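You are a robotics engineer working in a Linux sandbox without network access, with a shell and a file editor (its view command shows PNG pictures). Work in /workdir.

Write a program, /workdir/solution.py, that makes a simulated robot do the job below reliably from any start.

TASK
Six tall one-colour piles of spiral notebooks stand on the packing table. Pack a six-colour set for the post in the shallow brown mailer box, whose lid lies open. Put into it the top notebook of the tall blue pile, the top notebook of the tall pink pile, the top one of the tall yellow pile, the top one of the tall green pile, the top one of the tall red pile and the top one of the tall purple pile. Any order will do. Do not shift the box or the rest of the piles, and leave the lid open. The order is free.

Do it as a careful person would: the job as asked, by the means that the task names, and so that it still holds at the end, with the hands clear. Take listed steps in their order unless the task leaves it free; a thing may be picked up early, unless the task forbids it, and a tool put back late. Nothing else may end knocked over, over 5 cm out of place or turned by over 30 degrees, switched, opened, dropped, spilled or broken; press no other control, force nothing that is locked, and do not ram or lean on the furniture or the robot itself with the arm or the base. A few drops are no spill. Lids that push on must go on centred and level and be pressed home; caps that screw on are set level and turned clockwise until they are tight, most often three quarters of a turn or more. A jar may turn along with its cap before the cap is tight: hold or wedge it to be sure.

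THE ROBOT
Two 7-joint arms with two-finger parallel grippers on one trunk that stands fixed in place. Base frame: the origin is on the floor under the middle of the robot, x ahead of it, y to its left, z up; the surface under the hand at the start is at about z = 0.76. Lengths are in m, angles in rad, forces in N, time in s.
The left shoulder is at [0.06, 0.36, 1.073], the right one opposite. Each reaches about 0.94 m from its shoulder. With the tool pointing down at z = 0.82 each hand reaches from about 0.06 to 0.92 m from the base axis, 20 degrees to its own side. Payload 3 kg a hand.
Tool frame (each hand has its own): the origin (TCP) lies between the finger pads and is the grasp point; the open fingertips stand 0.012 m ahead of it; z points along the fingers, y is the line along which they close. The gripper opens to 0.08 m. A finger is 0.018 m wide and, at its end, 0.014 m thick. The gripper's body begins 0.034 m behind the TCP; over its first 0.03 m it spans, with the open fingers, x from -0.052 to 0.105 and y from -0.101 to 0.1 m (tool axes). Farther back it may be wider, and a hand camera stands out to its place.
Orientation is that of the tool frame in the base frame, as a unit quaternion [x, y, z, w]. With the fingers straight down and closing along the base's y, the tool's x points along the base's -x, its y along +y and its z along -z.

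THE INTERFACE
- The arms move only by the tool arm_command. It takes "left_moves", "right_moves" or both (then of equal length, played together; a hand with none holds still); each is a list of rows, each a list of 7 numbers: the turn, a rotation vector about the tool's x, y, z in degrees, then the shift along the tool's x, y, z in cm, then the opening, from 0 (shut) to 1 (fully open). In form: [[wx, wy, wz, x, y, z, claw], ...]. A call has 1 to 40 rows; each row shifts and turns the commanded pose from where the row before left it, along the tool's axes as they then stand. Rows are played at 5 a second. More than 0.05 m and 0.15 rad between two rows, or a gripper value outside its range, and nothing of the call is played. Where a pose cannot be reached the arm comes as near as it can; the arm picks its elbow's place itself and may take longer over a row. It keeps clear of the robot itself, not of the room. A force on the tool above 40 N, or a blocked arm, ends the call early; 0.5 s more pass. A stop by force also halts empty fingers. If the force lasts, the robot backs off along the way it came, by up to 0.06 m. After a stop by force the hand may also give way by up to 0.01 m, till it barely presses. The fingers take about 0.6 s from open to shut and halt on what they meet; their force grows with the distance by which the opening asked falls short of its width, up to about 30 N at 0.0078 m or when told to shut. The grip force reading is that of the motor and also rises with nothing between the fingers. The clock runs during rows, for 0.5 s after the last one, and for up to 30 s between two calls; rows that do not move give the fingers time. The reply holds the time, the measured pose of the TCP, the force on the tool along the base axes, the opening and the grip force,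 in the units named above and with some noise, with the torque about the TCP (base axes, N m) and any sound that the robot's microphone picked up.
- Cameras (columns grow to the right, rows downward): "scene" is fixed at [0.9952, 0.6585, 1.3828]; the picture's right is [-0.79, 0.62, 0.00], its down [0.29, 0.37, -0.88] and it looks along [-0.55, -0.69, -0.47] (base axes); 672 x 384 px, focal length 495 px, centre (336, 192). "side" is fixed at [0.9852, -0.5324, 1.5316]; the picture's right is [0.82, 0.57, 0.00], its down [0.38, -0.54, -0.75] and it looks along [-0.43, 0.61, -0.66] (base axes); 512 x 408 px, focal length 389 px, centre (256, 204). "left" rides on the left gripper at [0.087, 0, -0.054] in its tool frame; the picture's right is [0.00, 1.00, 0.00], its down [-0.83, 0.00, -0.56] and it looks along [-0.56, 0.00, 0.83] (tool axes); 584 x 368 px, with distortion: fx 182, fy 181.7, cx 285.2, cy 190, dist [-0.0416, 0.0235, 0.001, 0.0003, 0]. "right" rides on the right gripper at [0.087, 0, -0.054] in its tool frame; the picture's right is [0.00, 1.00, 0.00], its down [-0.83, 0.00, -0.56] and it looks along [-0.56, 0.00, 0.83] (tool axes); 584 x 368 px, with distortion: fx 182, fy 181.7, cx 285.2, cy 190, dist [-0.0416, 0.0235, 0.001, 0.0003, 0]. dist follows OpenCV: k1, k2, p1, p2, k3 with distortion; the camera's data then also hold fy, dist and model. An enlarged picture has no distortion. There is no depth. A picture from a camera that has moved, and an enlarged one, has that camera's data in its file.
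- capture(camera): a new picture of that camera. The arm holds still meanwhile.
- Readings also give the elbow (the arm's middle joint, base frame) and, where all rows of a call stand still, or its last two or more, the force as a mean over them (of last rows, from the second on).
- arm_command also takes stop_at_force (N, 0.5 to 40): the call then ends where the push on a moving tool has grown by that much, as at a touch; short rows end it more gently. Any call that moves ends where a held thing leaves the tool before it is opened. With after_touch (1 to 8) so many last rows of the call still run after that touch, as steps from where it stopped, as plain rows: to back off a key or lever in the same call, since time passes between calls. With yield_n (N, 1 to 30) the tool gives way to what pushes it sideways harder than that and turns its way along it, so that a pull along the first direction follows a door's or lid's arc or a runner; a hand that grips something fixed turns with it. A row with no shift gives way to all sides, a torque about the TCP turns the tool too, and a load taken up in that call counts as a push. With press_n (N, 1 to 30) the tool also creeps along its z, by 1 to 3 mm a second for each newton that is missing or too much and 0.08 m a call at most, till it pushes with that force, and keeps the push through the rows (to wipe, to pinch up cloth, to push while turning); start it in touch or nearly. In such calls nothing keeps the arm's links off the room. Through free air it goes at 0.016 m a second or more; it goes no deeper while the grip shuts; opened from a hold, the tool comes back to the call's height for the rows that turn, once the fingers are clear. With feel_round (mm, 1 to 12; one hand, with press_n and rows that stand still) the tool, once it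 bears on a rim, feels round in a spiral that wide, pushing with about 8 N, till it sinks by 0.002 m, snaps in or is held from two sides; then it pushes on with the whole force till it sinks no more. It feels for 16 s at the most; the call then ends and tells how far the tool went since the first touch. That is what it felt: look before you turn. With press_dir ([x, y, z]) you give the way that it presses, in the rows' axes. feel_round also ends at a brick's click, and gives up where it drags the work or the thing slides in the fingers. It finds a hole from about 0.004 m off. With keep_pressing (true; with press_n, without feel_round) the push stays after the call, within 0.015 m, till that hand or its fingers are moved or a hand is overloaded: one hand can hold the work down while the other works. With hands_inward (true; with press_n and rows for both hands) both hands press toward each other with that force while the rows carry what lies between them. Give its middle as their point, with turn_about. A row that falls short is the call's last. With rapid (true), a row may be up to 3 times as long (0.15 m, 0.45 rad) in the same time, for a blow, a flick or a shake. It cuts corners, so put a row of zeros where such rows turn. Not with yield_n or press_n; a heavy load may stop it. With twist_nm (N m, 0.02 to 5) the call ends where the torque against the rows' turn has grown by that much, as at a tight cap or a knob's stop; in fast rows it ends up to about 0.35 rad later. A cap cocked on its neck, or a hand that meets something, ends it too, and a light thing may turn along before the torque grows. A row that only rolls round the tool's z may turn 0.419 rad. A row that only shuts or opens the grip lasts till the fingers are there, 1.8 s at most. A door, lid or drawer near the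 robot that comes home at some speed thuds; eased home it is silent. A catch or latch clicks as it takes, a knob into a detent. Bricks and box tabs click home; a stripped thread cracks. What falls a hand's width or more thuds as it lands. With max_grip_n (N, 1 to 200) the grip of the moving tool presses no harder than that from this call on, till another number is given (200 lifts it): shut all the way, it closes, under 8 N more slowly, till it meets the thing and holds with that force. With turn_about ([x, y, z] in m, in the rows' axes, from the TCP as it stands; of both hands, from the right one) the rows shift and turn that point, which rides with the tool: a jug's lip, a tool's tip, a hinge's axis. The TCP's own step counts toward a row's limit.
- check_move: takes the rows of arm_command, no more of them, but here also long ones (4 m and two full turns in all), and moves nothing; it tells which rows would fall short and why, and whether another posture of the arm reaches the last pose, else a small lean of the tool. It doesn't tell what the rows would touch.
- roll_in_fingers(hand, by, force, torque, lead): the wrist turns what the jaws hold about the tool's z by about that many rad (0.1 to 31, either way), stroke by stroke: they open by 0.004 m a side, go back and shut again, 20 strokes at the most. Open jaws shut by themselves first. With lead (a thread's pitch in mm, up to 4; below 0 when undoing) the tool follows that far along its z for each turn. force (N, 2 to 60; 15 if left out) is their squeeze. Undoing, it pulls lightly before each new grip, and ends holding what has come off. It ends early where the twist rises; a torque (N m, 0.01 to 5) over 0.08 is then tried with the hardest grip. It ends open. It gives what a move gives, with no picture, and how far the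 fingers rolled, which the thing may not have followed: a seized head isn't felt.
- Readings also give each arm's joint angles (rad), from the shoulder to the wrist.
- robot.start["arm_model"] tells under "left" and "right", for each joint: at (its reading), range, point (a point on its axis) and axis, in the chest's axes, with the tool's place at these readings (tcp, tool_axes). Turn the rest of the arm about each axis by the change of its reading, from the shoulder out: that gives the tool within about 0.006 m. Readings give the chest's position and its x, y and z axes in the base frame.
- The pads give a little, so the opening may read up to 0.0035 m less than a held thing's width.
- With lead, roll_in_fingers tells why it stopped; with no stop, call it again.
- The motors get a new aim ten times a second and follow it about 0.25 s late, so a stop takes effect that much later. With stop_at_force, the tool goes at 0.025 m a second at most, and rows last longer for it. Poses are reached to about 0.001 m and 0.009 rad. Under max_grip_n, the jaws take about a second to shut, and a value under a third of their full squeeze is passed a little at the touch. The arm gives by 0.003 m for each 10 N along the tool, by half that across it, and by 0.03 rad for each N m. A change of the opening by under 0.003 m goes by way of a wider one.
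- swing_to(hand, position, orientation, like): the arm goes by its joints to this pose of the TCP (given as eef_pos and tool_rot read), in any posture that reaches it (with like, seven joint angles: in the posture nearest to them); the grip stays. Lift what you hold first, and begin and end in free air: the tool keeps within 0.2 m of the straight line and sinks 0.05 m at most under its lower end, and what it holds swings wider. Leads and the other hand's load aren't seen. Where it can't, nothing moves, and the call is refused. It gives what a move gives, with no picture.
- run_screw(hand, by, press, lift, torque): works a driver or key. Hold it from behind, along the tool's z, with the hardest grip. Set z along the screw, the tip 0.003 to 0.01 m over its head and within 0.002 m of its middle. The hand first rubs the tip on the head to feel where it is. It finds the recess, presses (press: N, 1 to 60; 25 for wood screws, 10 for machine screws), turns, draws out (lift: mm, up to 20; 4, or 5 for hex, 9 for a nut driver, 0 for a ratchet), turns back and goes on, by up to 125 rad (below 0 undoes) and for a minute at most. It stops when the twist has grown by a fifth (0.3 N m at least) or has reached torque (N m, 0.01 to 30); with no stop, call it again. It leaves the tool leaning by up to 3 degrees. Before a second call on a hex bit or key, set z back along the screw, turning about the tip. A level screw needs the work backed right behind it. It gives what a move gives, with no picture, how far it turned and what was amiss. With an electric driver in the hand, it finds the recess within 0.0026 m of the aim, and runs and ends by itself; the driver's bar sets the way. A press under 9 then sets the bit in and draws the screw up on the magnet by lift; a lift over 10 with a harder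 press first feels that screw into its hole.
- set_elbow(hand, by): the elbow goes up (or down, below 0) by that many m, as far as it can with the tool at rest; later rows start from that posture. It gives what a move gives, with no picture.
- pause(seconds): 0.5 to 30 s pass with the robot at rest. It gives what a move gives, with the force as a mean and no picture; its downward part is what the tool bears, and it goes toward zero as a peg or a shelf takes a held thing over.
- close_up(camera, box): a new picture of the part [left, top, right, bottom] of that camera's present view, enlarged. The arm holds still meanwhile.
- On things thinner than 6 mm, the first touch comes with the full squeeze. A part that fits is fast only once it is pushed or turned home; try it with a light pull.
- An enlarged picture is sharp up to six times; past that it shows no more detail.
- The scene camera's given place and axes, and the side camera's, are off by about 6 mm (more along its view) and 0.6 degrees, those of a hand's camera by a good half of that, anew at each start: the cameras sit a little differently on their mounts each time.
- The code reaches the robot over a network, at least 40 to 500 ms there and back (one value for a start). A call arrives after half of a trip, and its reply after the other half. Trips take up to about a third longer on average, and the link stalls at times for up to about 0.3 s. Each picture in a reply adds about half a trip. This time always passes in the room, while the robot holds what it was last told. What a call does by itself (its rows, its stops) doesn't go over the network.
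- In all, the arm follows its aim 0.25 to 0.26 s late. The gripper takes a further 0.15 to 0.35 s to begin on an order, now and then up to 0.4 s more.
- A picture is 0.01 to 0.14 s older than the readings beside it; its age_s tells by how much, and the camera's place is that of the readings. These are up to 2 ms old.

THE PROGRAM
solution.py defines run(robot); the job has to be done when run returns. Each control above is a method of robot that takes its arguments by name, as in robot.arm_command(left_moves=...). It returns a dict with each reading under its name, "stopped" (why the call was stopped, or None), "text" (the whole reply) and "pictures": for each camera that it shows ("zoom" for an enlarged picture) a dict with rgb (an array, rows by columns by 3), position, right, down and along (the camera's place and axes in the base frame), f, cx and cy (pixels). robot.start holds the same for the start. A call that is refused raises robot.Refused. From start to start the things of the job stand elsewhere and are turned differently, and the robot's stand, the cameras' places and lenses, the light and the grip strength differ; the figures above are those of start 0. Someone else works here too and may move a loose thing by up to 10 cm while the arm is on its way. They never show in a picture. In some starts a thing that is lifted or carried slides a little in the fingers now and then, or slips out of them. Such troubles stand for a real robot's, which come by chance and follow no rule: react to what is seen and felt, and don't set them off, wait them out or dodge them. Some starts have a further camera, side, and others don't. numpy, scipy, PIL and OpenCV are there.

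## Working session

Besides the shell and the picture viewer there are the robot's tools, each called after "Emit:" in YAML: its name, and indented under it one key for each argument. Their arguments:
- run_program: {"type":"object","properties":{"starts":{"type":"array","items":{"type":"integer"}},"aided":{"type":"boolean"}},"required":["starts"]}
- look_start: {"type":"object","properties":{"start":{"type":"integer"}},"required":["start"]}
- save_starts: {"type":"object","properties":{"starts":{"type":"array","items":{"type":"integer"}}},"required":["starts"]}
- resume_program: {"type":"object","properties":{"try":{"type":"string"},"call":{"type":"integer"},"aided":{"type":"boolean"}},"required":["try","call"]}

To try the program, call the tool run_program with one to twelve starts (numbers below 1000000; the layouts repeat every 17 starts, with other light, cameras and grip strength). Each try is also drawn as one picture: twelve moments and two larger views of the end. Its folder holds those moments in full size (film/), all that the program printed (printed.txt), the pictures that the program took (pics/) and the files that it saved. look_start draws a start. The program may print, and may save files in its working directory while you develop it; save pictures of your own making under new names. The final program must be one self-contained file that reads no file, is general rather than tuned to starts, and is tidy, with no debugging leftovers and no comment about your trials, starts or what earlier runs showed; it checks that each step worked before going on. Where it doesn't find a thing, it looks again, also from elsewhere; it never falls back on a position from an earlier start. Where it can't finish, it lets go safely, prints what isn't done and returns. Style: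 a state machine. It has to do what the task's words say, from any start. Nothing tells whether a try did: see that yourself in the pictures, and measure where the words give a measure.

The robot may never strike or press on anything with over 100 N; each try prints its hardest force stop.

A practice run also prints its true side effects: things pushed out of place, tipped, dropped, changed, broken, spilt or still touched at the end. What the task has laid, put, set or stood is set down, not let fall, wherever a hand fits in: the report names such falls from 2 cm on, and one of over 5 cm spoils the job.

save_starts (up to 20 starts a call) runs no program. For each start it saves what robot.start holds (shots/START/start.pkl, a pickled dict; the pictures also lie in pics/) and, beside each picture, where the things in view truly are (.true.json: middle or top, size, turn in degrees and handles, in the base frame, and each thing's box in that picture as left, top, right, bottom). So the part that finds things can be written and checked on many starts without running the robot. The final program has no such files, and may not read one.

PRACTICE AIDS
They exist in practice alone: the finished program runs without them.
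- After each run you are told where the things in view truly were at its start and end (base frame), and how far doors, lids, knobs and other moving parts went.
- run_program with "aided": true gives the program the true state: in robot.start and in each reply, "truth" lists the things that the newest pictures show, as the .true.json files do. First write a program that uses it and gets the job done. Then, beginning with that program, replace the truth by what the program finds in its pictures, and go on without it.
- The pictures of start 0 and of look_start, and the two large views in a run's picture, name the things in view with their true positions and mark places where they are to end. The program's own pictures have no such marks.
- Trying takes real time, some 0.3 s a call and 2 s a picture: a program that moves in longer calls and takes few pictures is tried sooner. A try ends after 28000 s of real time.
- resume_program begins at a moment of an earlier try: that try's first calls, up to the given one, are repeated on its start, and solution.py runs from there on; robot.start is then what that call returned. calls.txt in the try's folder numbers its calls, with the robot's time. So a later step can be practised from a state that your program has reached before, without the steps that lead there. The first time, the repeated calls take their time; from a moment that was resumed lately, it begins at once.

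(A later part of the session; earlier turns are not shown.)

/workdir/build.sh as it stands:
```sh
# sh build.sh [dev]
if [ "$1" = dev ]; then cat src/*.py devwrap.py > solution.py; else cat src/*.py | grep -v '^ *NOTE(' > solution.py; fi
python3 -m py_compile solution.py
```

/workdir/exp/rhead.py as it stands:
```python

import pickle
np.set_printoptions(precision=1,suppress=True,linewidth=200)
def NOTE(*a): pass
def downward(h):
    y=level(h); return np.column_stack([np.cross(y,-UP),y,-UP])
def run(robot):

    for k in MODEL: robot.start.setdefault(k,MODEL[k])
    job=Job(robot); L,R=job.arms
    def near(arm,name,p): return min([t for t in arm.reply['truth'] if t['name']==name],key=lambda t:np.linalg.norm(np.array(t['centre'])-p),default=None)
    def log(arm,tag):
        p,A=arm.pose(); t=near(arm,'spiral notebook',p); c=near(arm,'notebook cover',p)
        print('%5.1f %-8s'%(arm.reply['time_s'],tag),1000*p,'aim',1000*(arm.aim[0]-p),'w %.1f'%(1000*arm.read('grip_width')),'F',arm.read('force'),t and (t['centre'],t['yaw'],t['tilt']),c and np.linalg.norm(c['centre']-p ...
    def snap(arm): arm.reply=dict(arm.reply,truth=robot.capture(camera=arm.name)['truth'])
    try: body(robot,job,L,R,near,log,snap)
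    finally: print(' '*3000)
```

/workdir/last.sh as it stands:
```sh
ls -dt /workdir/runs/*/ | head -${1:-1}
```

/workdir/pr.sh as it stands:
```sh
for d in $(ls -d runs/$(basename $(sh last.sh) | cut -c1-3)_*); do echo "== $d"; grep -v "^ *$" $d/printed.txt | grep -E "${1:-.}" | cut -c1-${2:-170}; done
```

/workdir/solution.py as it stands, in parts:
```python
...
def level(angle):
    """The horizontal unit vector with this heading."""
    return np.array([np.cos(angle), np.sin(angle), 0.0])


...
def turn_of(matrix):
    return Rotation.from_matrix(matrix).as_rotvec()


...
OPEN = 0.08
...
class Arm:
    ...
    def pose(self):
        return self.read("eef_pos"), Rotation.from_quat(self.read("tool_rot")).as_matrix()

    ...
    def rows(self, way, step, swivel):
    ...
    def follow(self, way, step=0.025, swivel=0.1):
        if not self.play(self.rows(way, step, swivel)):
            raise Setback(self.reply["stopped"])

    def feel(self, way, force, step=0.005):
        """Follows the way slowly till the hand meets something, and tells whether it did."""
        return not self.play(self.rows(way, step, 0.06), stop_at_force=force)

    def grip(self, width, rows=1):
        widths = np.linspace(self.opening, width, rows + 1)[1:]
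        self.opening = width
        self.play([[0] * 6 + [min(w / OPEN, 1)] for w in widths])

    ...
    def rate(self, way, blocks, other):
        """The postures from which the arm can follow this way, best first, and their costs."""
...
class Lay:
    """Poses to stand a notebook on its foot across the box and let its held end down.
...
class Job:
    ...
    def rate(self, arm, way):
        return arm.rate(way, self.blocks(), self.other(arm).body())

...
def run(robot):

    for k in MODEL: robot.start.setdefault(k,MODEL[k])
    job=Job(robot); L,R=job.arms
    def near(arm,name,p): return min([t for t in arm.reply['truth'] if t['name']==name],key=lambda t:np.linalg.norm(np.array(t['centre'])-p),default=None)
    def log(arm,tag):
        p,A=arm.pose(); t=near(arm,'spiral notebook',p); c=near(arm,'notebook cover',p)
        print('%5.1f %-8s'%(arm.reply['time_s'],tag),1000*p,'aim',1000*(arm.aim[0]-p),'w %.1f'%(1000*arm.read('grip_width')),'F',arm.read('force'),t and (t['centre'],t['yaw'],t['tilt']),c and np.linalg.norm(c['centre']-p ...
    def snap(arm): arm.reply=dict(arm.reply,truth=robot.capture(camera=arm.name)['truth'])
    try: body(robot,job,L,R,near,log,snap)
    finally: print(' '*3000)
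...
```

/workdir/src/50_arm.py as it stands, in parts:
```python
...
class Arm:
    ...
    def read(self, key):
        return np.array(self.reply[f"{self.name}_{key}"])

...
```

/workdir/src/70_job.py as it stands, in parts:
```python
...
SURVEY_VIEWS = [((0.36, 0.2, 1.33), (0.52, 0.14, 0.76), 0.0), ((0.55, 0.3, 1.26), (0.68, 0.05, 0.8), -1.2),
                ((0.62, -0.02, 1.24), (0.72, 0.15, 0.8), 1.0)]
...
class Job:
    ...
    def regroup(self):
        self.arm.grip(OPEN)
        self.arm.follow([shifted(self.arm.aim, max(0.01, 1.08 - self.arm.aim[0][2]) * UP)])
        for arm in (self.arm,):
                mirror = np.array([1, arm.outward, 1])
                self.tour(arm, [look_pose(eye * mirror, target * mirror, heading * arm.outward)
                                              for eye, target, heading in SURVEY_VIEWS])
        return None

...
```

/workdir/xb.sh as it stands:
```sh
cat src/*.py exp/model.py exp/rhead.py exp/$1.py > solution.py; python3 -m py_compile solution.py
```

```bash
cd /workdir && sh pr.sh . 200
```

```text
== runs/015_start14
123.5 touch    [ 547.5 -237.5  784.8] aim [0. 0. 0.] w 80.0 F [0.7 0.3 1. ] ([0.545, -0.251, 0.765], 76.0, 179) ([0.537, -0.284, 0.766], -0.0) stopped in row 9 (right hand): the force on the tool chan
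124.3 press    [ 548.3 -238.   783.9] aim [ 0.1  0.6 -4.1] w 80.1 F [-2.6  0.8 11.5] ([0.546, -0.251, 0.766], 76.0, 180) ([0.537, -0.285, 0.766], 1.0) 
125.6 roll     [ 548.3 -238.2  783.8] aim [-0.3 -0.7 -4. ] w 79.5 F [-2.6  4.  11.4] ([0.546, -0.251, 0.766], 76.0, 180) ([0.537, -0.285, 0.766], 1.3) 
126.9 roll     [ 548.7 -239.   784. ] aim [-1.  -1.3 -4.2] w 79.6 F [-3.4  4.  11.9] ([0.546, -0.252, 0.766], 76.0, 180) ([0.538, -0.286, 0.766], 1.3) 
128.2 roll     [ 548.6 -240.1  784.1] aim [-1.3 -1.7 -4.3] w 79.5 F [-0.4  3.8 12.7] ([0.546, -0.253, 0.768], 76.0, 177) ([0.538, -0.286, 0.766], 4.4) 
129.4 roll     [ 548.2 -242.1  784.2] aim [-1.3 -1.1 -4.4] w 79.8 F [-1.   1.5  9.7] ([0.546, -0.255, 0.775], 76.0, 166) ([0.538, -0.287, 0.766], 15.9) 
130.7 roll     [ 547.7 -243.2  784.6] aim [-1.1 -1.5 -4.8] w 79.6 F [-2.2  1.7  9.6] ([0.546, -0.256, 0.777], 76.0, 162) ([0.538, -0.288, 0.766], 19.0) 
132.0 roll     [ 547.6 -243.6  784.6] aim [-1.4 -2.5 -4.8] w 79.4 F [-1.2  3.1 11.7] ([0.545, -0.256, 0.778], 76.0, 161) ([0.538, -0.288, 0.766], 20.6) 
133.3 roll     [ 547.7 -245.9  784.4] aim [-1.9 -1.7 -4.6] w 79.8 F [-1.3  3.1 10.8] ([0.545, -0.258, 0.78], 76.0, 156) ([0.538, -0.289, 0.766], 25.5) 
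```

```bash
cd /workdir && python3 - <<'E'
s=open('src/70_job.py').read()
s=s.replace("""                                              for eye, target, heading in SURVEY_VIEWS])
        return None""","""                                              for eye, target, heading in SURVEY_VIEWS])
        return self.choose""")
open('src/70_job.py','w').write(s)
E
sh build.sh dev
```

```text
(no output)
```

Emit:
run_program:
  starts: [12,13,15,16,17,18,19,20,21,22]
  aided: true

```text
start 12: the program ran to its end; ended at 444 s after 221 calls; force stops 0; side effects: none; picture: runs/016_start12/film.png
truly, at the start (base frame, m): spiral notebook middle [0.85, 0.402, 0.94], turned 90.0 degrees; mailer box middle [0.495, -0.024, 0.792], turned -33.0 degrees; spiral notebook middle [0.819, 0.272, 0.924], turned 90.0 degrees; spiral notebook middle [0.814, 0.162, 0.916], turned 90.0 degrees; spiral notebook middle [0.815, -0.175, 0.906], turned 90.0 degrees; spiral notebook middle [0.82, -0.072, 0.906], turned 90.0 degrees; spiral notebook middle [0.815, 0.042, 0.896], turned 90.0 degrees; notebook cover middle [0.815, -0.17, 0.91], turned to -0.0 degrees (shut 0.0, open 185.0); notebook cover middle [0.841, -0.177, 0.9], turned to -0.0 degrees (shut 0.0, open 185.0); notebook cover middle [0.82, -0.067, 0.91], turned to -0.0 degrees (shut 0.0, open 185.0); spiral notebook middle [0.842, -0.181, 0.895], turned 100.0 degrees; notebook cover middle [0.841, -0.167, 0.891], turned to -0.0 degrees (shut 0.0, open 185.0); spiral notebook middle [0.84, -0.163, 0.887], turned -78.0 degrees; stiff spiral notebook middle [0.843, -0.178, 0.878], turned 100.0 degrees; stiff spiral notebook middle [0.841, -0.16, 0.87], turned -79.0 degrees; notebook cover middle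 [0.844, -0.064, 0.9], turned to -0.0 degrees (shut 0.0, open 185.0)
truly, at the end (base frame, m): spiral notebook middle [0.525, -0.073, 0.769], turned -33.0 degrees; mailer box middle [0.495, -0.024, 0.792], turned -33.0 degrees; spiral notebook middle [0.532, -0.077, 0.779], turned -33.0 degrees; spiral notebook middle [0.533, -0.078, 0.79], turned -33.0 degrees; spiral notebook middle [0.462, 0.026, 0.769], turned 147.0 degrees; spiral notebook middle [0.461, 0.026, 0.78], turned 146.0 degrees; spiral notebook middle [0.452, 0.028, 0.789], turned 146.0 degrees
truly, parts that move: notebook cover turns from 0 (shut) to 185 (open) degrees: -0 at the start, -0 to -0 on the way, -0 at the end; notebook cover turns from 0 (shut) to 185 (open) degrees: -0 at the start, -0 to -0 on the way, -0 at the end; notebook cover turns from 0 (shut) to 185 (open) degrees: -0 at the start, -0 to -0 on the way, -0 at the end; notebook cover turns from 0 (shut) to 185 (open) degrees: -0 at the start, -0 to -0 on the way, -0 at the end; notebook cover turns from 0 (shut) to 185 (open) degrees: -0 at the start, -0 to -0 on the way, -0 at the end; notebook cover turns from 0 (shut) to 185 (open) degrees: -0 at the start, -0 to -0 on the way, -0 at the end; notebook cover turns from 0 (shut) to 185 (open) degrees: -0 at the start, -0 to -0 on the way, -0 at the end; notebook cover turns from 0 (shut) to 185 (open) degrees: -0 at the start, -0 to -0 on the way, -0 at the end

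start 13: the program ran to its end; ended at 407 s after 220 calls; force stops 0; side effects: none; picture: runs/016_start13/film.png
truly, at the start (base frame, m): spiral notebook middle [0.9, 0.252, 0.94], turned 90.0 degrees; mailer box middle [0.518, 0.036, 0.792], turned 31.0 degrees; spiral notebook middle [0.869, 0.122, 0.924], turned 90.0 degrees; spiral notebook middle [0.864, 0.012, 0.916], turned 90.0 degrees; spiral notebook middle [0.865, -0.325, 0.906], turned 90.0 degrees; spiral notebook middle [0.87, -0.222, 0.906], turned 90.0 degrees; spiral notebook middle [0.865, -0.108, 0.896], turned 90.0 degrees; notebook cover middle [0.869, 0.127, 0.928], turned to -0.0 degrees (shut 0.0, open 185.0); notebook cover middle [0.9, 0.257, 0.944], turned to -0.0 degrees (shut 0.0, open 185.0); notebook cover middle [0.865, -0.32, 0.91], turned to -0.0 degrees (shut 0.0, open 185.0); notebook cover middle [0.87, -0.217, 0.91], turned to -0.0 degrees (shut 0.0, open 185.0); notebook cover middle [0.894, 0.124, 0.917], turned to -0.0 degrees (shut 0.0, open 185.0); spiral notebook middle [0.893, 0.119, 0.913], turned 86.0 degrees; notebook cover middle [0.893, 0.132, 0.909], turned to -0.0 degrees (shut 0.0, open 185.0); spiral notebook middle [0.894, 0.136, 0.905], turned -94.0 degrees; notebook cover middle [0.922, 0.259, 0.935], turned to -0.0 degrees (shut 0.0, open 185.0)
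truly, at the end (base frame, m): spiral notebook middle [0.57, 0.045, 0.769], turned 31.0 degrees; mailer box middle [0.518, 0.036, 0.792], turned 31.0 degrees; spiral notebook middle [0.578, 0.044, 0.779], turned 31.0 degrees; spiral notebook middle [0.575, 0.044, 0.79], turned 29.0 degrees; spiral notebook middle [0.479, -0.015, 0.769], turned 31.0 degrees; spiral notebook middle [0.48, -0.015, 0.78], turned 31.0 degrees; spiral notebook middle [0.487, -0.009, 0.789], turned 31.0 degrees
truly, parts that move: notebook cover turns from 0 (shut) to 185 (open) degrees: -0 at the start, -0 to -0 on the way, -0 at the end; notebook cover turns from 0 (shut) to 185 (open) degrees: -0 at the start, -0 to -0 on the way, -0 at the end; notebook cover turns from 0 (shut) to 185 (open) degrees: -0 at the start, -0 to -0 on the way, -0 at the end; notebook cover turns from 0 (shut) to 185 (open) degrees: -0 at the start, -0 to -0 on the way, -0 at the end; notebook cover turns from 0 (shut) to 185 (open) degrees: -0 at the start, -0 to -0 on the way, -0 at the end; notebook cover turns from 0 (shut) to 185 (open) degrees: -0 at the start, -0 to -0 on the way, -0 at the end; notebook cover turns from 0 (shut) to 185 (open) degrees: -0 at the start, -0 to -0 on the way, -0 at the end; notebook cover turns from 0 (shut) to 185 (open) degrees: -0 at the start, -0 to -0 on the way, -0 at the end

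start 15: the program ran to its end; ended at 458 s after 221 calls; force stops 0; side effects: none; picture: runs/016_start15/film.png
truly, at the start (base frame, m): spiral notebook middle [0.8, 0.302, 0.94], turned 90.0 degrees; mailer box middle [0.399, -0.322, 0.792], turned 55.0 degrees; spiral notebook middle [0.769, 0.172, 0.924], turned 90.0 degrees; spiral notebook middle [0.764, 0.062, 0.916], turned 90.0 degrees; spiral notebook middle [0.765, -0.275, 0.906], turned 90.0 degrees; spiral notebook middle [0.77, -0.172, 0.906], turned 90.0 degrees; spiral notebook middle [0.765, -0.058, 0.896], turned 90.0 degrees; notebook cover middle [0.765, -0.27, 0.91], turned to -0.0 degrees (shut 0.0, open 185.0); notebook cover middle [0.769, 0.177, 0.928], turned to -0.0 degrees (shut 0.0, open 185.0); notebook cover middle [0.764, 0.067, 0.919], turned to -0.0 degrees (shut 0.0, open 185.0); notebook cover middle [0.791, -0.277, 0.9], turned to -0.0 degrees (shut 0.0, open 185.0); spiral notebook middle [0.792, -0.281, 0.895], turned 100.0 degrees; notebook cover middle [0.794, 0.174, 0.917], turned to -0.0 degrees (shut 0.0, open 185.0); notebook cover middle [0.77, -0.167, 0.91], turned to -0.0 degrees (shut 0.0, open 185.0); notebook cover middle [0.791, -0.267, 0.891], turned to -0.0 degrees (shut 0.0, open 185.0); spiral notebook middle [0.793, 0.169, 0.913], turned 86.0 degrees
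truly, at the end (base frame, m): spiral notebook middle [0.449, -0.292, 0.769], turned 54.0 degrees; mailer box middle [0.399, -0.322, 0.792], turned 55.0 degrees; spiral notebook middle [0.449, -0.292, 0.78], turned 53.0 degrees; spiral notebook middle [0.456, -0.275, 0.788], turned 57.0 degrees; spiral notebook middle [0.35, -0.35, 0.769], turned -126.0 degrees; spiral notebook middle [0.345, -0.357, 0.779], turned -126.0 degrees; spiral notebook middle [0.349, -0.357, 0.79], turned -129.0 degrees; near ear of the mailer box flap middle [0.247, -0.724, 0.876], turned to -1.1 degrees (shut 95.0, open 0.0); mailer box flap middle [0.162, -0.656, 0.875], turned to -1.1 degrees (shut 100.0, open 0.0)
truly, parts that move: notebook cover turns from 0 (shut) to 185 (open) degrees: -0 at the start, -0 to -0 on the way, -0 at the end; notebook cover turns from 0 (shut) to 185 (open) degrees: -0 at the start, -0 to -0 on the way, -0 at the end; notebook cover turns from 0 (shut) to 185 (open) degrees: -0 at the start, -0 to -0 on the way, -0 at the end; notebook cover turns from 0 (shut) to 185 (open) degrees: -0 at the start, -0 to -0 on the way, -0 at the end; notebook cover turns from 0 (shut) to 185 (open) degrees: -0 at the start, -0 to -0 on the way, -0 at the end; notebook cover turns from 0 (shut) to 185 (open) degrees: -0 at the start, -0 to -0 on the way, -0 at the end; notebook cover turns from 0 (shut) to 185 (open) degrees: -0 at the start, -0 to -0 on the way, -0 at the end; notebook cover turns from 0 (shut) to 185 (open) degrees: -0 at the start, -0 to -0 on the way, -0 at the end

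start 16: the program ran to its end; ended at 411 s after 221 calls; force stops 0; side effects: none; picture: runs/016_start16/film.png
truly, at the start (base frame, m): spiral notebook middle [0.95, 0.302, 0.94], turned 90.0 degrees; mailer box middle [0.584, -0.212, 0.792], turned 11.0 degrees; spiral notebook middle [0.919, 0.172, 0.924], turned 90.0 degrees; spiral notebook middle [0.914, 0.062, 0.916], turned 90.0 degrees; spiral notebook middle [0.915, -0.275, 0.906], turned 90.0 degrees; spiral notebook middle [0.92, -0.172, 0.906], turned 90.0 degrees; spiral notebook middle [0.915, -0.058, 0.896], turned 90.0 degrees; wrapped exercise book pack middle [0.573, 0.825, 0.786], turned -110.0 degrees; exercise book middle [0.57, 0.78, 0.764], turned 90.0 degrees; mailer box lid middle [0.334, -0.261, 0.849], turned to 170.0 degrees (shut 0.0, open 170.0)
truly, at the end (base frame, m): spiral notebook middle [0.521, -0.245, 0.769], turned 11.0 degrees; mailer box middle [0.584, -0.212, 0.792], turned 11.0 degrees; spiral notebook middle [0.53, -0.247, 0.779], turned 11.0 degrees; spiral notebook middle [0.527, -0.246, 0.79], turned 8.0 degrees; spiral notebook middle [0.641, -0.223, 0.769], turned 11.0 degrees; spiral notebook middle [0.642, -0.225, 0.78], turned 11.0 degrees; spiral notebook middle [0.644, -0.225, 0.791], turned 10.0 degrees
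truly, parts that move: mailer box lid turns from 0 (shut) to 170 (open) degrees: 170 at the start, 170 to 170 on the way, 170 at the end; notebook cover turns from 0 (shut) to 185 (open) degrees: -0 at the start, -0 to -0 on the way, -0 at the end; notebook cover turns from 0 (shut) to 185 (open) degrees: -0 at the start, -0 to -0 on the way, -0 at the end; notebook cover turns from 0 (shut) to 185 (open) degrees: -0 at the start, -0 to -0 on the way, -0 at the end; notebook cover turns from 0 (shut) to 185 (open) degrees: -0 at the start, -0 to -0 on the way, -0 at the end; notebook cover turns from 0 (shut) to 185 (open) degrees: -0 at the start, -0 to -0 on the way, -0 at the end; notebook cover turns from 0 (shut) to 185 (open) degrees: -0 at the start, -0 to -0 on the way, -0 at the end; notebook cover turns from 0 (shut) to 185 (open) degrees: -0 at the start, -0 to -0 on the way, -0 at the end

start 17: the program ran to its end; ended at 460 s after 233 calls; force stops 1, the hardest at 77 N; side effects: none; picture: runs/016_start17/film.png
truly, at the start (base frame, m): spiral notebook middle [0.75, 0.302, 0.94], turned 90.0 degrees; mailer box middle [0.332, 0.135, 0.792], turned 122.0 degrees; spiral notebook middle [0.719, 0.172, 0.924], turned 90.0 degrees; spiral notebook middle [0.714, 0.062, 0.916], turned 90.0 degrees; spiral notebook middle [0.715, -0.275, 0.906], turned 90.0 degrees; spiral notebook middle [0.72, -0.172, 0.906], turned 90.0 degrees; spiral notebook middle [0.715, -0.058, 0.896], turned 90.0 degrees; mailer box flap middle [0.548, -0.213, 0.876], turned to 0.0 degrees (shut 100.0, open 0.0); near ear of the mailer box flap middle [0.643, -0.161, 0.877], turned to 0.0 degrees (shut 95.0, open 0.0); notebook cover middle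 [0.72, -0.167, 0.91], turned to -0.0 degrees (shut 0.0, open 185.0); notebook cover middle [0.715, -0.27, 0.91], turned to -0.0 degrees (shut 0.0, open 185.0); notebook cover middle [0.744, -0.164, 0.9], turned to -0.0 degrees (shut 0.0, open 185.0); far ear of the mailer box flap middle [0.458, -0.275, 0.877], turned to 0.0 degrees (shut 95.0, open 0.0); spiral notebook middle [0.744, -0.169, 0.896], turned 95.0 degrees; notebook cover middle [0.715, -0.054, 0.9], turned to -0.0 degrees (shut 0.0, open 185.0); notebook cover middle [0.741, -0.158, 0.891], turned to -0.0 degrees (shut 0.0, open 185.0)
truly, at the end (base frame, m): spiral notebook middle [0.326, 0.186, 0.769], turned 122.0 degrees; mailer box middle [0.334, 0.132, 0.792], turned 123.0 degrees; spiral notebook middle [0.319, 0.194, 0.779], turned 121.0 degrees; spiral notebook middle [0.319, 0.192, 0.79], turned 124.0 degrees; spiral notebook middle [0.38, 0.092, 0.769], turned 123.0 degrees; spiral notebook middle [0.386, 0.096, 0.78], turned 122.0 degrees; spiral notebook middle [0.374, 0.105, 0.789], turned 125.0 degrees
truly, parts that move: mailer box flap turns from 100 (shut) to 0 (open) degrees: 0 at the start, -4.8 to 0 on the way, -4.8 at the end; near ear of the mailer box flap turns from 95 (shut) to 0 (open) degrees: 0 at the start, -7.3 to 0 on the way, -7.3 at the end; notebook cover turns from 0 (shut) to 185 (open) degrees: -0 at the start, -0 to -0 on the way, -0 at the end; notebook cover turns from 0 (shut) to 185 (open) degrees: -0 at the start, -0 to -0 on the way, -0 at the end; notebook cover turns from 0 (shut) to 185 (open) degrees: -0 at the start, -0 to -0 on the way, -0 at the end; far ear of the mailer box flap turns from 95 (shut) to 0 (open) degrees: 0 at the start,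 -0.6 to 0 on the way, -0.6 at the end; notebook cover turns from 0 (shut) to 185 (open) degrees: -0 at the start, -0 to -0 on the way, -0 at the end; notebook cover turns from 0 (shut) to 185 (open) degrees: -0 at the start, -0 to -0 on the way, -0 at the end

start 18: the program ran to its end; ended at 443 s after 220 calls; force stops 0; side effects: none; picture: runs/016_start18/film.png
truly, at the start (base frame, m): spiral notebook middle [0.9, 0.252, 0.94], turned 90.0 degrees; mailer box middle [0.543, 0.193, 0.792], turned 57.0 degrees; spiral notebook middle [0.869, 0.122, 0.924], turned 90.0 degrees; spiral notebook middle [0.864, 0.012, 0.916], turned 90.0 degrees; spiral notebook middle [0.865, -0.325, 0.906], turned 90.0 degrees; spiral notebook middle [0.87, -0.222, 0.906], turned 90.0 degrees; spiral notebook middle [0.865, -0.108, 0.896], turned 90.0 degrees; near ear of the mailer box flap middle [0.407, -0.214, 0.877], turned to 0.0 degrees (shut 95.0, open 0.0); notebook cover middle [0.87, -0.217, 0.91], turned to -0.0 degrees (shut 0.0, open 185.0); notebook cover middle [0.865, -0.32, 0.91], turned to -0.0 degrees (shut 0.0, open 185.0); notebook cover middle [0.865, -0.103, 0.9], turned to -0.0 degrees (shut 0.0, open 185.0); notebook cover middle [0.894, -0.214, 0.9], turned to -0.0 degrees (shut 0.0, open 185.0); spiral notebook middle [0.894, -0.218, 0.896], turned 95.0 degrees; notebook cover middle [0.891, -0.207, 0.891], turned to -0.0 degrees (shut 0.0, open 185.0); spiral notebook middle [0.89, -0.202, 0.887], turned -85.0 degrees; mailer box lid middle [0.403, -0.02, 0.849], turned to 170.0 degrees (shut 0.0, open 170.0)
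truly, at the end (base frame, m): spiral notebook middle [0.59, 0.227, 0.769], turned 57.0 degrees; mailer box middle [0.543, 0.193, 0.792], turned 57.0 degrees; spiral notebook middle [0.597, 0.232, 0.779], turned 57.0 degrees; spiral notebook middle [0.594, 0.231, 0.79], turned 54.0 degrees; spiral notebook middle [0.53, 0.13, 0.769], turned 57.0 degrees; spiral notebook middle [0.535, 0.136, 0.779], turned 57.0 degrees; spiral notebook middle [0.526, 0.14, 0.79], turned 53.0 degrees
truly, parts that move: near ear of the mailer box flap turns from 95 (shut) to 0 (open) degrees: 0 at the start, -0.5 to 0 on the way, -0.5 at the end; notebook cover turns from 0 (shut) to 185 (open) degrees: -0 at the start, -0 to -0 on the way, -0 at the end; notebook cover turns from 0 (shut) to 185 (open) degrees: -0 at the start, -0 to -0 on the way, -0 at the end; notebook cover turns from 0 (shut) to 185 (open) degrees: -0 at the start, -0 to -0 on the way, -0 at the end; notebook cover turns from 0 (shut) to 185 (open) degrees: -0 at the start, -0 to -0 on the way, -0 at the end; notebook cover turns from 0 (shut) to 185 (open) degrees: -0 at the start, -0 to -0 on the way, -0 at the end; mailer box lid turns from 0 (shut) to 170 (open) degrees: 170 at the start, 170 to 170 on the way, 170 at the end; notebook cover turns from 0 (shut) to 185 (open) degrees: -0 at the start, -0 to -0 on the way, -0 at the end

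start 19: the program ran to its end; ended at 459 s after 221 calls; force stops 0; side effects: none; picture: runs/016_start19/film.png
truly, at the start (base frame, m): spiral notebook middle [0.75, 0.302, 0.94], turned 90.0 degrees; mailer box middle [0.469, -0.205, 0.792], turned -67.0 degrees; spiral notebook middle [0.719, 0.172, 0.924], turned 90.0 degrees; spiral notebook middle [0.714, 0.062, 0.916], turned 90.0 degrees; spiral notebook middle [0.715, -0.275, 0.906], turned 90.0 degrees; spiral notebook middle [0.72, -0.172, 0.906], turned 90.0 degrees; spiral notebook middle [0.715, -0.058, 0.896], turned 90.0 degrees; notebook cover middle [0.715, -0.27, 0.91], turned to -0.0 degrees (shut 0.0, open 185.0); notebook cover middle [0.72, -0.167, 0.91], turned to -0.0 degrees (shut 0.0, open 185.0); notebook cover middle [0.741, -0.277, 0.9], turned to -0.0 degrees (shut 0.0, open 185.0); spiral notebook middle [0.742, -0.281, 0.895], turned 100.0 degrees; notebook cover middle [0.741, -0.268, 0.891], turned to -0.0 degrees (shut 0.0, open 185.0); notebook cover middle [0.744, -0.164, 0.9], turned to -0.0 degrees (shut 0.0, open 185.0); spiral notebook middle [0.74, -0.263, 0.887], turned -78.0 degrees; spiral notebook middle [0.744, -0.169, 0.896], turned 95.0 degrees; notebook cover middle [0.741, -0.158, 0.891], turned to -0.0 degrees (shut 0.0, open 185.0)
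truly, at the end (base frame, m): spiral notebook middle [0.47, -0.147, 0.769], turned 113.0 degrees; mailer box middle [0.469, -0.205, 0.792], turned -67.0 degrees; spiral notebook middle [0.466, -0.139, 0.779], turned 113.0 degrees; spiral notebook middle [0.455, -0.15, 0.789], turned 113.0 degrees; spiral notebook middle [0.466, -0.136, 0.798], turned 113.0 degrees; spiral notebook middle [0.458, -0.139, 0.809], turned 108.0 degrees; spiral notebook middle [0.515, -0.251, 0.769], turned 113.0 degrees
truly, parts that move: notebook cover turns from 0 (shut) to 185 (open) degrees: -0 at the start, -0 to -0 on the way, -0 at the end; notebook cover turns from 0 (shut) to 185 (open) degrees: -0 at the start, -0 to -0 on the way, -0 at the end; notebook cover turns from 0 (shut) to 185 (open) degrees: -0 at the start, -0 to -0 on the way, -0 at the end; notebook cover turns from 0 (shut) to 185 (open) degrees: -0 at the start, -0 to -0 on the way, -0 at the end; notebook cover turns from 0 (shut) to 185 (open) degrees: -0 at the start, -0 to -0 on the way, -0 at the end; notebook cover turns from 0 (shut) to 185 (open) degrees: -0 at the start, -0 to -0 on the way, -0 at the end; notebook cover turns from 0 (shut) to 185 (open) degrees: -0 at the start, -0 to -0 on the way, -0 at the end; notebook cover turns from 0 (shut) to 185 (open) degrees: -0 at the start, -0 to -0 on the way, -0 at the end

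start 20: the program ran to its end; ended at 452 s after 223 calls; force stops 0; side effects: none; picture: runs/016_start20/film.png
truly, at the start (base frame, m): spiral notebook middle [0.85, 0.402, 0.94], turned 90.0 degrees; mailer box middle [0.507, -0.039, 0.792], turned 40.0 degrees; spiral notebook middle [0.819, 0.272, 0.924], turned 90.0 degrees; spiral notebook middle [0.814, 0.162, 0.916], turned 90.0 degrees; spiral notebook middle [0.815, -0.175, 0.906], turned 90.0 degrees; spiral notebook middle [0.82, -0.072, 0.906], turned 90.0 degrees; spiral notebook middle [0.815, 0.042, 0.896], turned 90.0 degrees; notebook cover middle [0.815, -0.17, 0.91], turned to -0.0 degrees (shut 0.0, open 185.0); notebook cover middle [0.82, -0.067, 0.91], turned to -0.0 degrees (shut 0.0, open 185.0); notebook cover middle [0.841, -0.177, 0.9], turned to -0.0 degrees (shut 0.0, open 185.0); notebook cover middle [0.844, -0.064, 0.9], turned to -0.0 degrees (shut 0.0, open 185.0); spiral notebook middle [0.842, -0.181, 0.895], turned 100.0 degrees; notebook cover middle [0.841, -0.168, 0.891], turned to -0.0 degrees (shut 0.0, open 185.0); spiral notebook middle [0.84, -0.163, 0.887], turned -78.0 degrees; spiral notebook middle [0.844, -0.069, 0.896], turned 95.0 degrees; notebook cover middle [0.841, -0.058, 0.891], turned to -0.0 degrees (shut 0.0, open 185.0)
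truly, at the end (base frame, m): spiral notebook middle [0.539, 0.018, 0.769], turned -141.0 degrees; mailer box middle [0.507, -0.039, 0.792], turned 40.0 degrees; spiral notebook middle [0.538, 0.017, 0.78], turned -141.0 degrees; spiral notebook middle [0.534, 0.014, 0.79], turned -142.0 degrees; spiral notebook middle [0.473, -0.098, 0.769], turned 39.0 degrees; spiral notebook middle [0.479, -0.093, 0.779], turned 40.0 degrees; spiral notebook middle [0.475, -0.097, 0.789], turned 40.0 degrees
truly, parts that move: notebook cover turns from 0 (shut) to 185 (open) degrees: -0 at the start, -0 to -0 on the way, -0 at the end; notebook cover turns from 0 (shut) to 185 (open) degrees: -0 at the start, -0 to -0 on the way, -0 at the end; notebook cover turns from 0 (shut) to 185 (open) degrees: -0 at the start, -0 to -0 on the way, -0 at the end; notebook cover turns from 0 (shut) to 185 (open) degrees: -0 at the start, -0 to -0 on the way, -0 at the end; notebook cover turns from 0 (shut) to 185 (open) degrees: -0 at the start, -0 to -0 on the way, -0 at the end; notebook cover turns from 0 (shut) to 185 (open) degrees: -0 at the start, -0 to -0 on the way, -0 at the end; notebook cover turns from 0 (shut) to 185 (open) degrees: -0 at the start, -0 to -0 on the way, -0 at the end; notebook cover turns from 0 (shut) to 185 (open) degrees: -0 at the start, -0 to -0 on the way, -0 at the end

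start 21: the program ran to its end; ended at 419 s after 225 calls; force stops 0; side effects: none; picture: runs/016_start21/film.png
truly, at the start (base frame, m): spiral notebook middle [0.8, 0.352, 0.94], turned 90.0 degrees; mailer box middle [0.504, 0.083, 0.792], turned -75.0 degrees; spiral notebook middle [0.769, 0.222, 0.924], turned 90.0 degrees; spiral notebook middle [0.764, 0.112, 0.916], turned 90.0 degrees; spiral notebook middle [0.765, -0.225, 0.906], turned 90.0 degrees; spiral notebook middle [0.77, -0.122, 0.906], turned 90.0 degrees; spiral notebook middle [0.765, -0.008, 0.896], turned 90.0 degrees; notebook cover middle [0.765, -0.22, 0.91], turned to -0.0 degrees (shut 0.0, open 185.0); notebook cover middle [0.77, -0.117, 0.91], turned to -0.0 degrees (shut 0.0, open 185.0); notebook cover middle [0.791, -0.227, 0.9], turned to -0.0 degrees (shut 0.0, open 185.0); spiral notebook middle [0.792, -0.231, 0.895], turned 100.0 degrees; mailer box lid middle [0.439, 0.33, 0.849], turned to 170.0 degrees (shut 0.0, open 170.0); notebook cover middle [0.791, -0.217, 0.891], turned to -0.0 degrees (shut 0.0, open 185.0); spiral notebook middle [0.79, -0.213, 0.887], turned -78.0 degrees; notebook cover middle [0.794, -0.114, 0.9], turned to -0.0 degrees (shut 0.0, open 185.0); stiff spiral notebook middle [0.793, -0.228, 0.878], turned 100.0 degrees
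truly, at the end (base frame, m): spiral notebook middle [0.511, 0.151, 0.798], turned 105.0 degrees; mailer box middle [0.504, 0.083, 0.792], turned -75.0 degrees; spiral notebook middle [0.544, 0.027, 0.769], turned 104.0 degrees; spiral notebook middle [0.542, 0.034, 0.779], turned 105.0 degrees; spiral notebook middle [0.508, 0.139, 0.769], turned 103.0 degrees; spiral notebook middle [0.512, 0.148, 0.779], turned 104.0 degrees; spiral notebook middle [0.507, 0.141, 0.789], turned 104.0 degrees
truly, parts that move: notebook cover turns from 0 (shut) to 185 (open) degrees: -0 at the start, -0 to -0 on the way, -0 at the end; notebook cover turns from 0 (shut) to 185 (open) degrees: -0 at the start, -0 to -0 on the way, -0 at the end; notebook cover turns from 0 (shut) to 185 (open) degrees: -0 at the start, -0 to -0 on the way, -0 at the end; mailer box lid turns from 0 (shut) to 170 (open) degrees: 170 at the start, 170 to 170 on the way, 170 at the end; notebook cover turns from 0 (shut) to 185 (open) degrees: -0 at the start, -0 to -0 on the way, -0 at the end; notebook cover turns from 0 (shut) to 185 (open) degrees: -0 at the start, -0 to -0 on the way, -0 at the end; notebook cover turns from 0 (shut) to 185 (open) degrees: -0 at the start, -0 to -0 on the way, -0 at the end; notebook cover turns from 0 (shut) to 185 (open) degrees: -0 at the start, -0 to -0 on the way, -0 at the end

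start 22: the program ran to its end; ended at 398 s after 221 calls; force stops 0; side effects: none; picture: runs/016_start22/film.png
truly, at the start (base frame, m): spiral notebook middle [0.8, 0.302, 0.94], turned 90.0 degrees; mailer box middle [0.537, -0.007, 0.792], turned -45.0 degrees; spiral notebook middle [0.769, 0.172, 0.924], turned 90.0 degrees; spiral notebook middle [0.764, 0.062, 0.916], turned 90.0 degrees; spiral notebook middle [0.765, -0.275, 0.906], turned 90.0 degrees; spiral notebook middle [0.77, -0.172, 0.906], turned 90.0 degrees; spiral notebook middle [0.765, -0.058, 0.896], turned 90.0 degrees; notebook cover middle [0.765, -0.27, 0.91], turned to -0.0 degrees (shut 0.0, open 185.0); notebook cover middle [0.791, -0.277, 0.9], turned to -0.0 degrees (shut 0.0, open 185.0); spiral notebook middle [0.792, -0.281, 0.895], turned 100.0 degrees; notebook cover middle [0.791, -0.267, 0.891], turned to -0.0 degrees (shut 0.0, open 185.0); spiral notebook middle [0.79, -0.263, 0.887], turned -78.0 degrees; notebook cover middle [0.77, -0.167, 0.91], turned to -0.0 degrees (shut 0.0, open 185.0); stiff spiral notebook middle [0.793, -0.278, 0.878], turned 100.0 degrees; stiff spiral notebook middle [0.791, -0.26, 0.87], turned -79.0 degrees; stiff spiral notebook middle [0.795, -0.275, 0.861], turned 100.0 degrees
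truly, at the end (base frame, m): spiral notebook middle [0.515, 0.046, 0.769], turned 134.0 degrees; mailer box middle [0.537, -0.007, 0.792], turned -45.0 degrees; spiral notebook middle [0.516, 0.049, 0.78], turned 133.0 degrees; spiral notebook middle [0.508, 0.058, 0.789], turned 134.0 degrees; spiral notebook middle [0.509, 0.052, 0.799], turned 134.0 degrees; spiral notebook middle [0.505, 0.061, 0.808], turned 135.0 degrees; spiral notebook middle [0.594, -0.034, 0.769], turned 134.0 degrees
truly, parts that move: notebook cover turns from 0 (shut) to 185 (open) degrees: -0 at the start, -0 to -0 on the way, -0 at the end; notebook cover turns from 0 (shut) to 185 (open) degrees: -0 at the start, -0 to -0 on the way, -0 at the end; notebook cover turns from 0 (shut) to 185 (open) degrees: -0 at the start, -0 to -0 on the way, -0 at the end; notebook cover turns from 0 (shut) to 185 (open) degrees: -0 at the start, -0 to -0 on the way, -0 at the end; notebook cover turns from 0 (shut) to 185 (open) degrees: -0 at the start, -0 to -0 on the way, -0 at the end; notebook cover turns from 0 (shut) to 185 (open) degrees: -0 at the start, -0 to -0 on the way, -0 at the end; notebook cover turns from 0 (shut) to 185 (open) degrees: -0 at the start, -0 to -0 on the way, -0 at the end; notebook cover turns from 0 (shut) to 185 (open) degrees: -0 at the start, -0 to -0 on the way, -0 at the end
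```

```bash
cd /workdir && sh pr.sh '^[a-zA-Z]|again|refused' 260; grep -v "^ *$" runs/016_start17/printed.txt | grep -E "pile|box s|mount|^[a-z]" | cut -c1-200; sh pr.sh 'shut|touch' 50 | awk '/==/{printf "\n%s ",$2;next}{for(i=1;i<=NF;i++)if($i=="b")printf "%s ",$(i+1)}'
```

```text
== runs/016_start12
All six notebooks are in the box.
== runs/016_start13
All six notebooks are in the box.
== runs/016_start15
All six notebooks are in the box.
== runs/016_start16
All six notebooks are in the box.
== runs/016_start17
put: stopped in row 3 (left hand): the arm was blocked (hand on something outside); the commanded pose is now the measured one
put: stopped in row 10 (left hand): the force on the tool passed its limit at 77 N (the readings are from after the stop); the commanded pose is now the measured one
put: the notebook met something on its way into the box
Not packed: green, red, purple
== runs/016_start18
All six notebooks are in the box.
== runs/016_start19
All six notebooks are in the box.
== runs/016_start20
# refused swing_to it found no way there; nothing moved
# refused swing_to it found no way there; nothing moved
All six notebooks are in the box.
== runs/016_start21
# refused swing_to it found no way there; nothing moved
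# refused swing_to it found no way there; nothing moved
# refused swing_to it found no way there; nothing moved
# refused swing_to it found no way there; nothing moved
# refused swing_to it found no way there; nothing moved
All six notebooks are in the box.
== runs/016_start22
All six notebooks are in the box.
#  35 pile blue [ 715. -272.  908.] err [ 0.1 -2.1 -2.2] ang [-1.6] score 0.73
#  35 pile pink [ 719. -168.  911.] err [-1.3 -0.8  0.5] ang [-0.2] score 0.72
#  35 pile yellow [715. -54. 901.] err [-0.3 -0.6  1. ] ang [0.1] score 0.73
#  35 pile green [715.  66. 920.] err [ 0.7 -0.8 -0.1] ang [0.7] score 0.78
#  35 pile red [718. 174. 930.] err [-1.3 -2.8  2.3] ang [0.1] score 0.71
#  35 pile purple [751. 303. 944.] err [ 1.4 -3.2  0.4] ang [0.2] score 0.75
#  35 box survey [333.6 136.5 121.1] err [ 1.6  1.5 -0.9] score 0.50
#  71 mount right [ 1.   4.1  3.7 -0.   1.8  0.5]
# 270 mount left [ 2.2  1.4 -4.1 -1.1  0.6 -4.1]
put: stopped in row 3 (left hand): the arm was blocked (hand on something outside); the commanded pose is now the measured one
put: stopped in row 10 (left hand): the force on the tool passed its limit at 77 N (the readings are from after the stop); the commanded pose is now the measured one
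put: the notebook met something on its way into the box

runs/016_start12 5.0 4.6 4.5 1.5 5.8 5.5 5.1 5.9 4.8 4.7 4.5 4.5 
runs/016_start13 7.0 7.0 6.3 6.4 5.0 5.2 6.1 5.8 5.2 4.7 4.7 0.6 
runs/016_start15 5.7 6.6 7.0 6.4 4.8 5.7 6.3 5.9 5.6 5.5 5.5 5.4 
runs/016_start16 5.1 3.8 4.6 4.0 6.4 6.2 6.6 6.2 6.4 6.2 5.9 5.8 
runs/016_start17 6.1 6.1 5.1 5.1 5.7 5.1 6.9 7.0 5.4 5.2 6.3 
runs/016_start18 7.6 7.6 7.8 7.7 5.4 4.9 6.3 6.1 6.6 6.3 5.6 6.6 
runs/016_start19 7.1 6.5 4.2 4.2 6.2 5.8 8.5 7.8 7.9 7.2 6.5 5.5 
runs/016_start20 6.2 6.0 6.3 6.3 7.0 5.9 5.8 5.6 5.6 4.4 5.5 5.3 
runs/016_start21 6.7 6.3 5.4 4.8 5.6 5.2 6.9 5.8 6.1 6.3 5.9 6.5 
runs/016_start22 5.8 5.8 4.0 4.4 5.2 4.6 5.2 5.1 5.3 5.1 5.2 5.6 
```

```bash
cd /workdir && grep -v "^ *$" runs/016_start17/printed.txt | tail -32 | cut -c1-120; ls runs/016_start17/film | tr '\n' ' '; awk '$2>300 && $2<330' runs/016_start17/calls.txt | tr '\n' ';'
```

```text
# 154 box hover [329.1 134.6 122.8] err [-1.9  1.6 -0.2] score 0.60
# 165 hand touch w 8.1 tilt 57 b   5.1 foot  14.1 box [0.331, 0.133]
# 170 hand open w 80.1 tilt 37 b   6.0 foot   5.0 box [0.331, 0.133]
# 173 hand low w 80.0 tilt 16 b   3.0 foot   2.4 box [0.331, 0.133]
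# 176 hand out w 80.0 tilt  4 b -12.0 foot   0.7 box [0.331, 0.133]
# 179 verify pink 1.0 0.9929999709129333
# 192 cover yellow [714. -57. 901.] err [-0.5 -3.7  0.7] ang [0.1 0.1 3.5] score 0.81
# 201 hand shut w 8.6 tilt 29 b   5.7 foot -365.5 box [0.331, 0.133]
# 207 box hover [328.4 135.  122.8] err [-2.6  2.  -0.2] score 0.62
# 217 hand touch w 8.6 tilt 57 b   5.1 foot  14.9 box [0.331, 0.133]
# 222 hand open w 79.6 tilt 36 b   7.7 foot   6.3 box [0.331, 0.133]
# 226 hand low w 79.6 tilt 13 b   4.4 foot   3.2 box [0.331, 0.133]
# 228 hand out w 79.6 tilt 12 b   3.2 foot  17.9 box [0.331, 0.133]
# 232 verify yellow 1.0 0.8579999804496765
# 270 mount left [ 2.2  1.4 -4.1 -1.1  0.6 -4.1]
# 283 cover purple [751. 306. 945.] err [ 0.7 -0.8  0.8] ang [-0.3 -0.7 -3.1] score 0.81
# 293 hand shut w 8.3 tilt 29 b   6.9 foot -401.5 box [0.331, 0.133]
# 300 box hover [331.3 134.3 122.7] err [ 0.3  1.3 -0.3] score 0.59
# 312 hand touch w 8.3 tilt 57 b   7.0 foot  13.7 box [0.331, 0.133]
# 317 hand open w 80.0 tilt 39 b  15.0 foot  13.6 box [0.331, 0.133]
put: stopped in row 3 (left hand): the arm was blocked (hand on something outside); the commanded pose is now the measur
# 347 cover red [720. 175. 929.] err [ 0.5 -1.2  0.5] ang [-0.5  0.4 -3. ] score 0.81
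# 358 hand shut w 8.5 tilt 30 b   5.4 foot -369.8 box [0.331, 0.133]
# 365 box hover [331.6 134.2 122.6] err [ 0.6  1.2 -0.4] score 0.59
# 374 hand touch w 8.5 tilt 57 b   5.2 foot  21.3 box [0.331, 0.133]
# 381 hand open w 79.6 tilt 33 b  15.4 foot   6.3 box [0.331, 0.133]
put: stopped in row 10 (left hand): the force on the tool passed its limit at 77 N (the readings are from after the stop
# 412 cover green [715.  67. 919.] err [ 0.9 -0.  -0.7] ang [-0.2 -0.2 -5.2] score 0.79
# 423 hand shut w 8.4 tilt 29 b   6.3 foot -364.0 box [0.334, 0.132]
# 430 box hover [333.9 133.5 122.5] err [-0.1  1.5 -0.5] score 0.59
put: the notebook met something on its way into the box
Not packed: green, red, purple
00_0s.png 01_28s.png 02_53s.png 03_76s.png 04_103s.png 05_133s.png 06_161s.png 07_201s.png 08_252s.png 09_315s.png 10_372s.png 11_460s.png 152 300.2 s pause;153 300.5 s capture;154 303.6 s arm_command;155 307.8 s arm_command;156 312.1 s arm_command;157 313.4 s arm_command;158 314.9 s arm_command;159 316.9 s arm_command;160 318.2 s arm_command;161 319.1 s arm_command;162 321.9 s arm_command;163 324.4 s swing_to;164 325.7 s pause;165 325.9 s capture;166 329.0 s swing_to;
```

View /workdir/runs/016_start17/film.png

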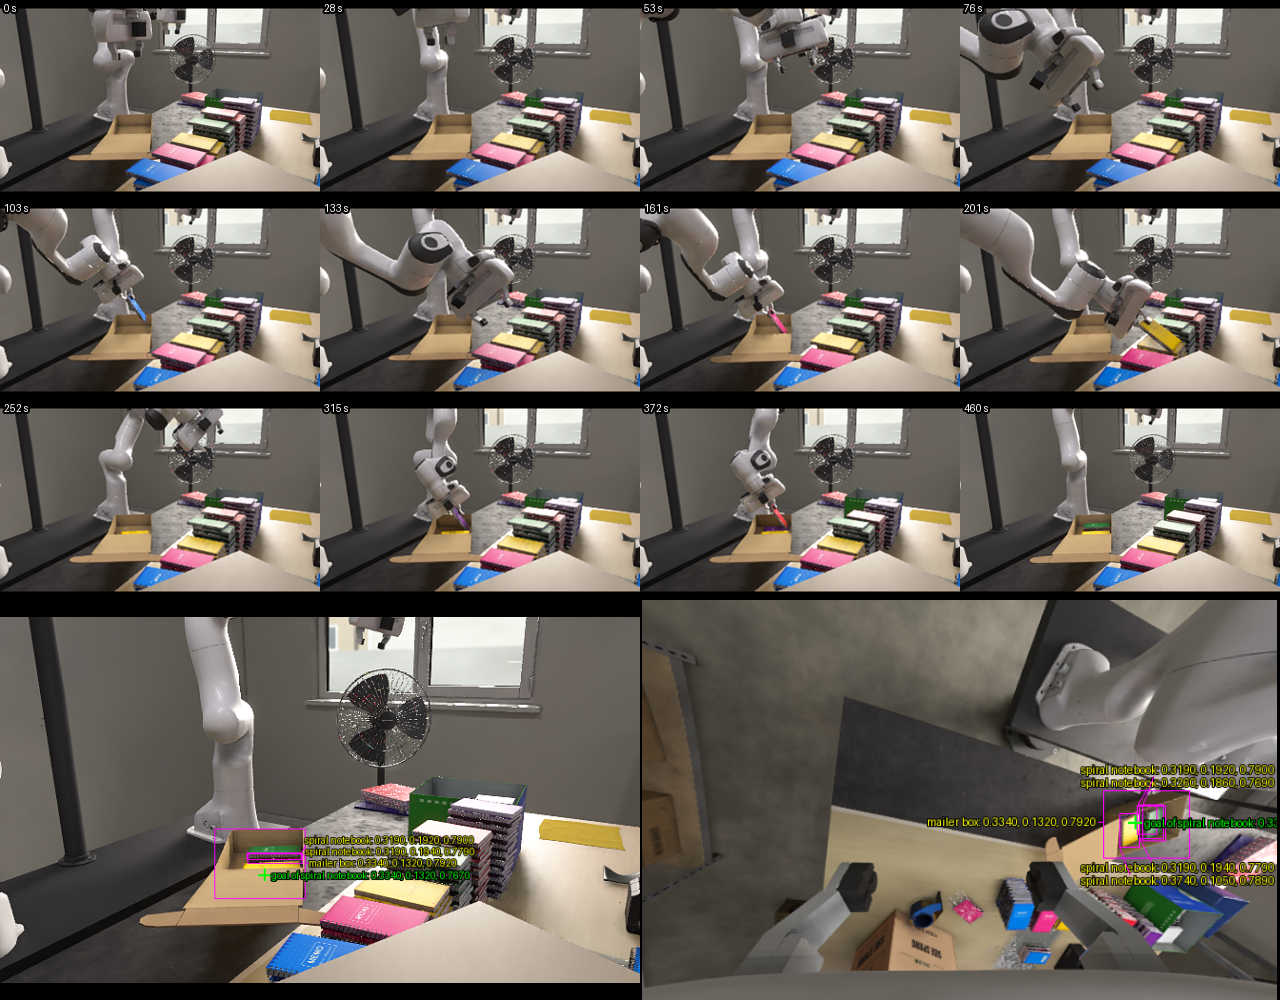

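```bash
cd /workdir && cat > exp/r3.py <<'E'
def body(robot,job,L,R,near,log,snap):
    arm=L; arm.opening=0; np.set_printoptions(precision=2)
    job.box=box=np.array([0.3313,0.1343,np.radians(122.7)])
    z=arm.aim[1][:,2]; x=arm.aim[1][:,0]; side=int(np.sign(np.cross(z,x)[2])); facing=int(np.sign(z@level(box[2]+np.pi/2)))
    print(side,facing,arm.kin.low,arm.kin.high)
    for st in (90,80,70,60):
        lay=Lay(arm,box,(1,facing),0,side,np.radians(st)); q,c=job.rate(arm,lay.way); print(st,q[:2],c[:2])
    lay=Lay(arm,box,(1,facing),0,side,np.radians(90))
    a=arm.aim; rows=arm.rows(lay.way[1:],0.05,0.15); arm.aim=a
    print(robot.check_move(left_moves=np.array(rows).tolist()))
    def lg(t): print(t,'err',1000*(arm.pose()[0]-arm.aim[0]),np.degrees(turn_of(arm.pose()[1]@arm.aim[1].T)),'q',arm.read('joint angles'),arm.reply['text'][:0],[l for l in arm.reply['text'].split('\n') if not l.startswith(('left','right','chest','time','truth'))])
    lg('start'); arm.follow([lay.over],0.02); lg('over'); arm.feel([lay.down],2); lg('down'); arm.feel([lay.touch],2,0.0015); lg('touch'); arm.grip(0.018); arm.follow(lay.lower[:1],0.004); lg('push'); arm.grip(OPEN,5); lg('open')
    for p in lay.lower[1:]:
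        arm.feel([p],5); lg('lower')
E
sh xb.sh r3; sed -i 's/robot.start.setdefault(k,MODEL\[k\])/robot.start.setdefault(k,MODEL[k])/' solution.py
```

```text
(no output)
```

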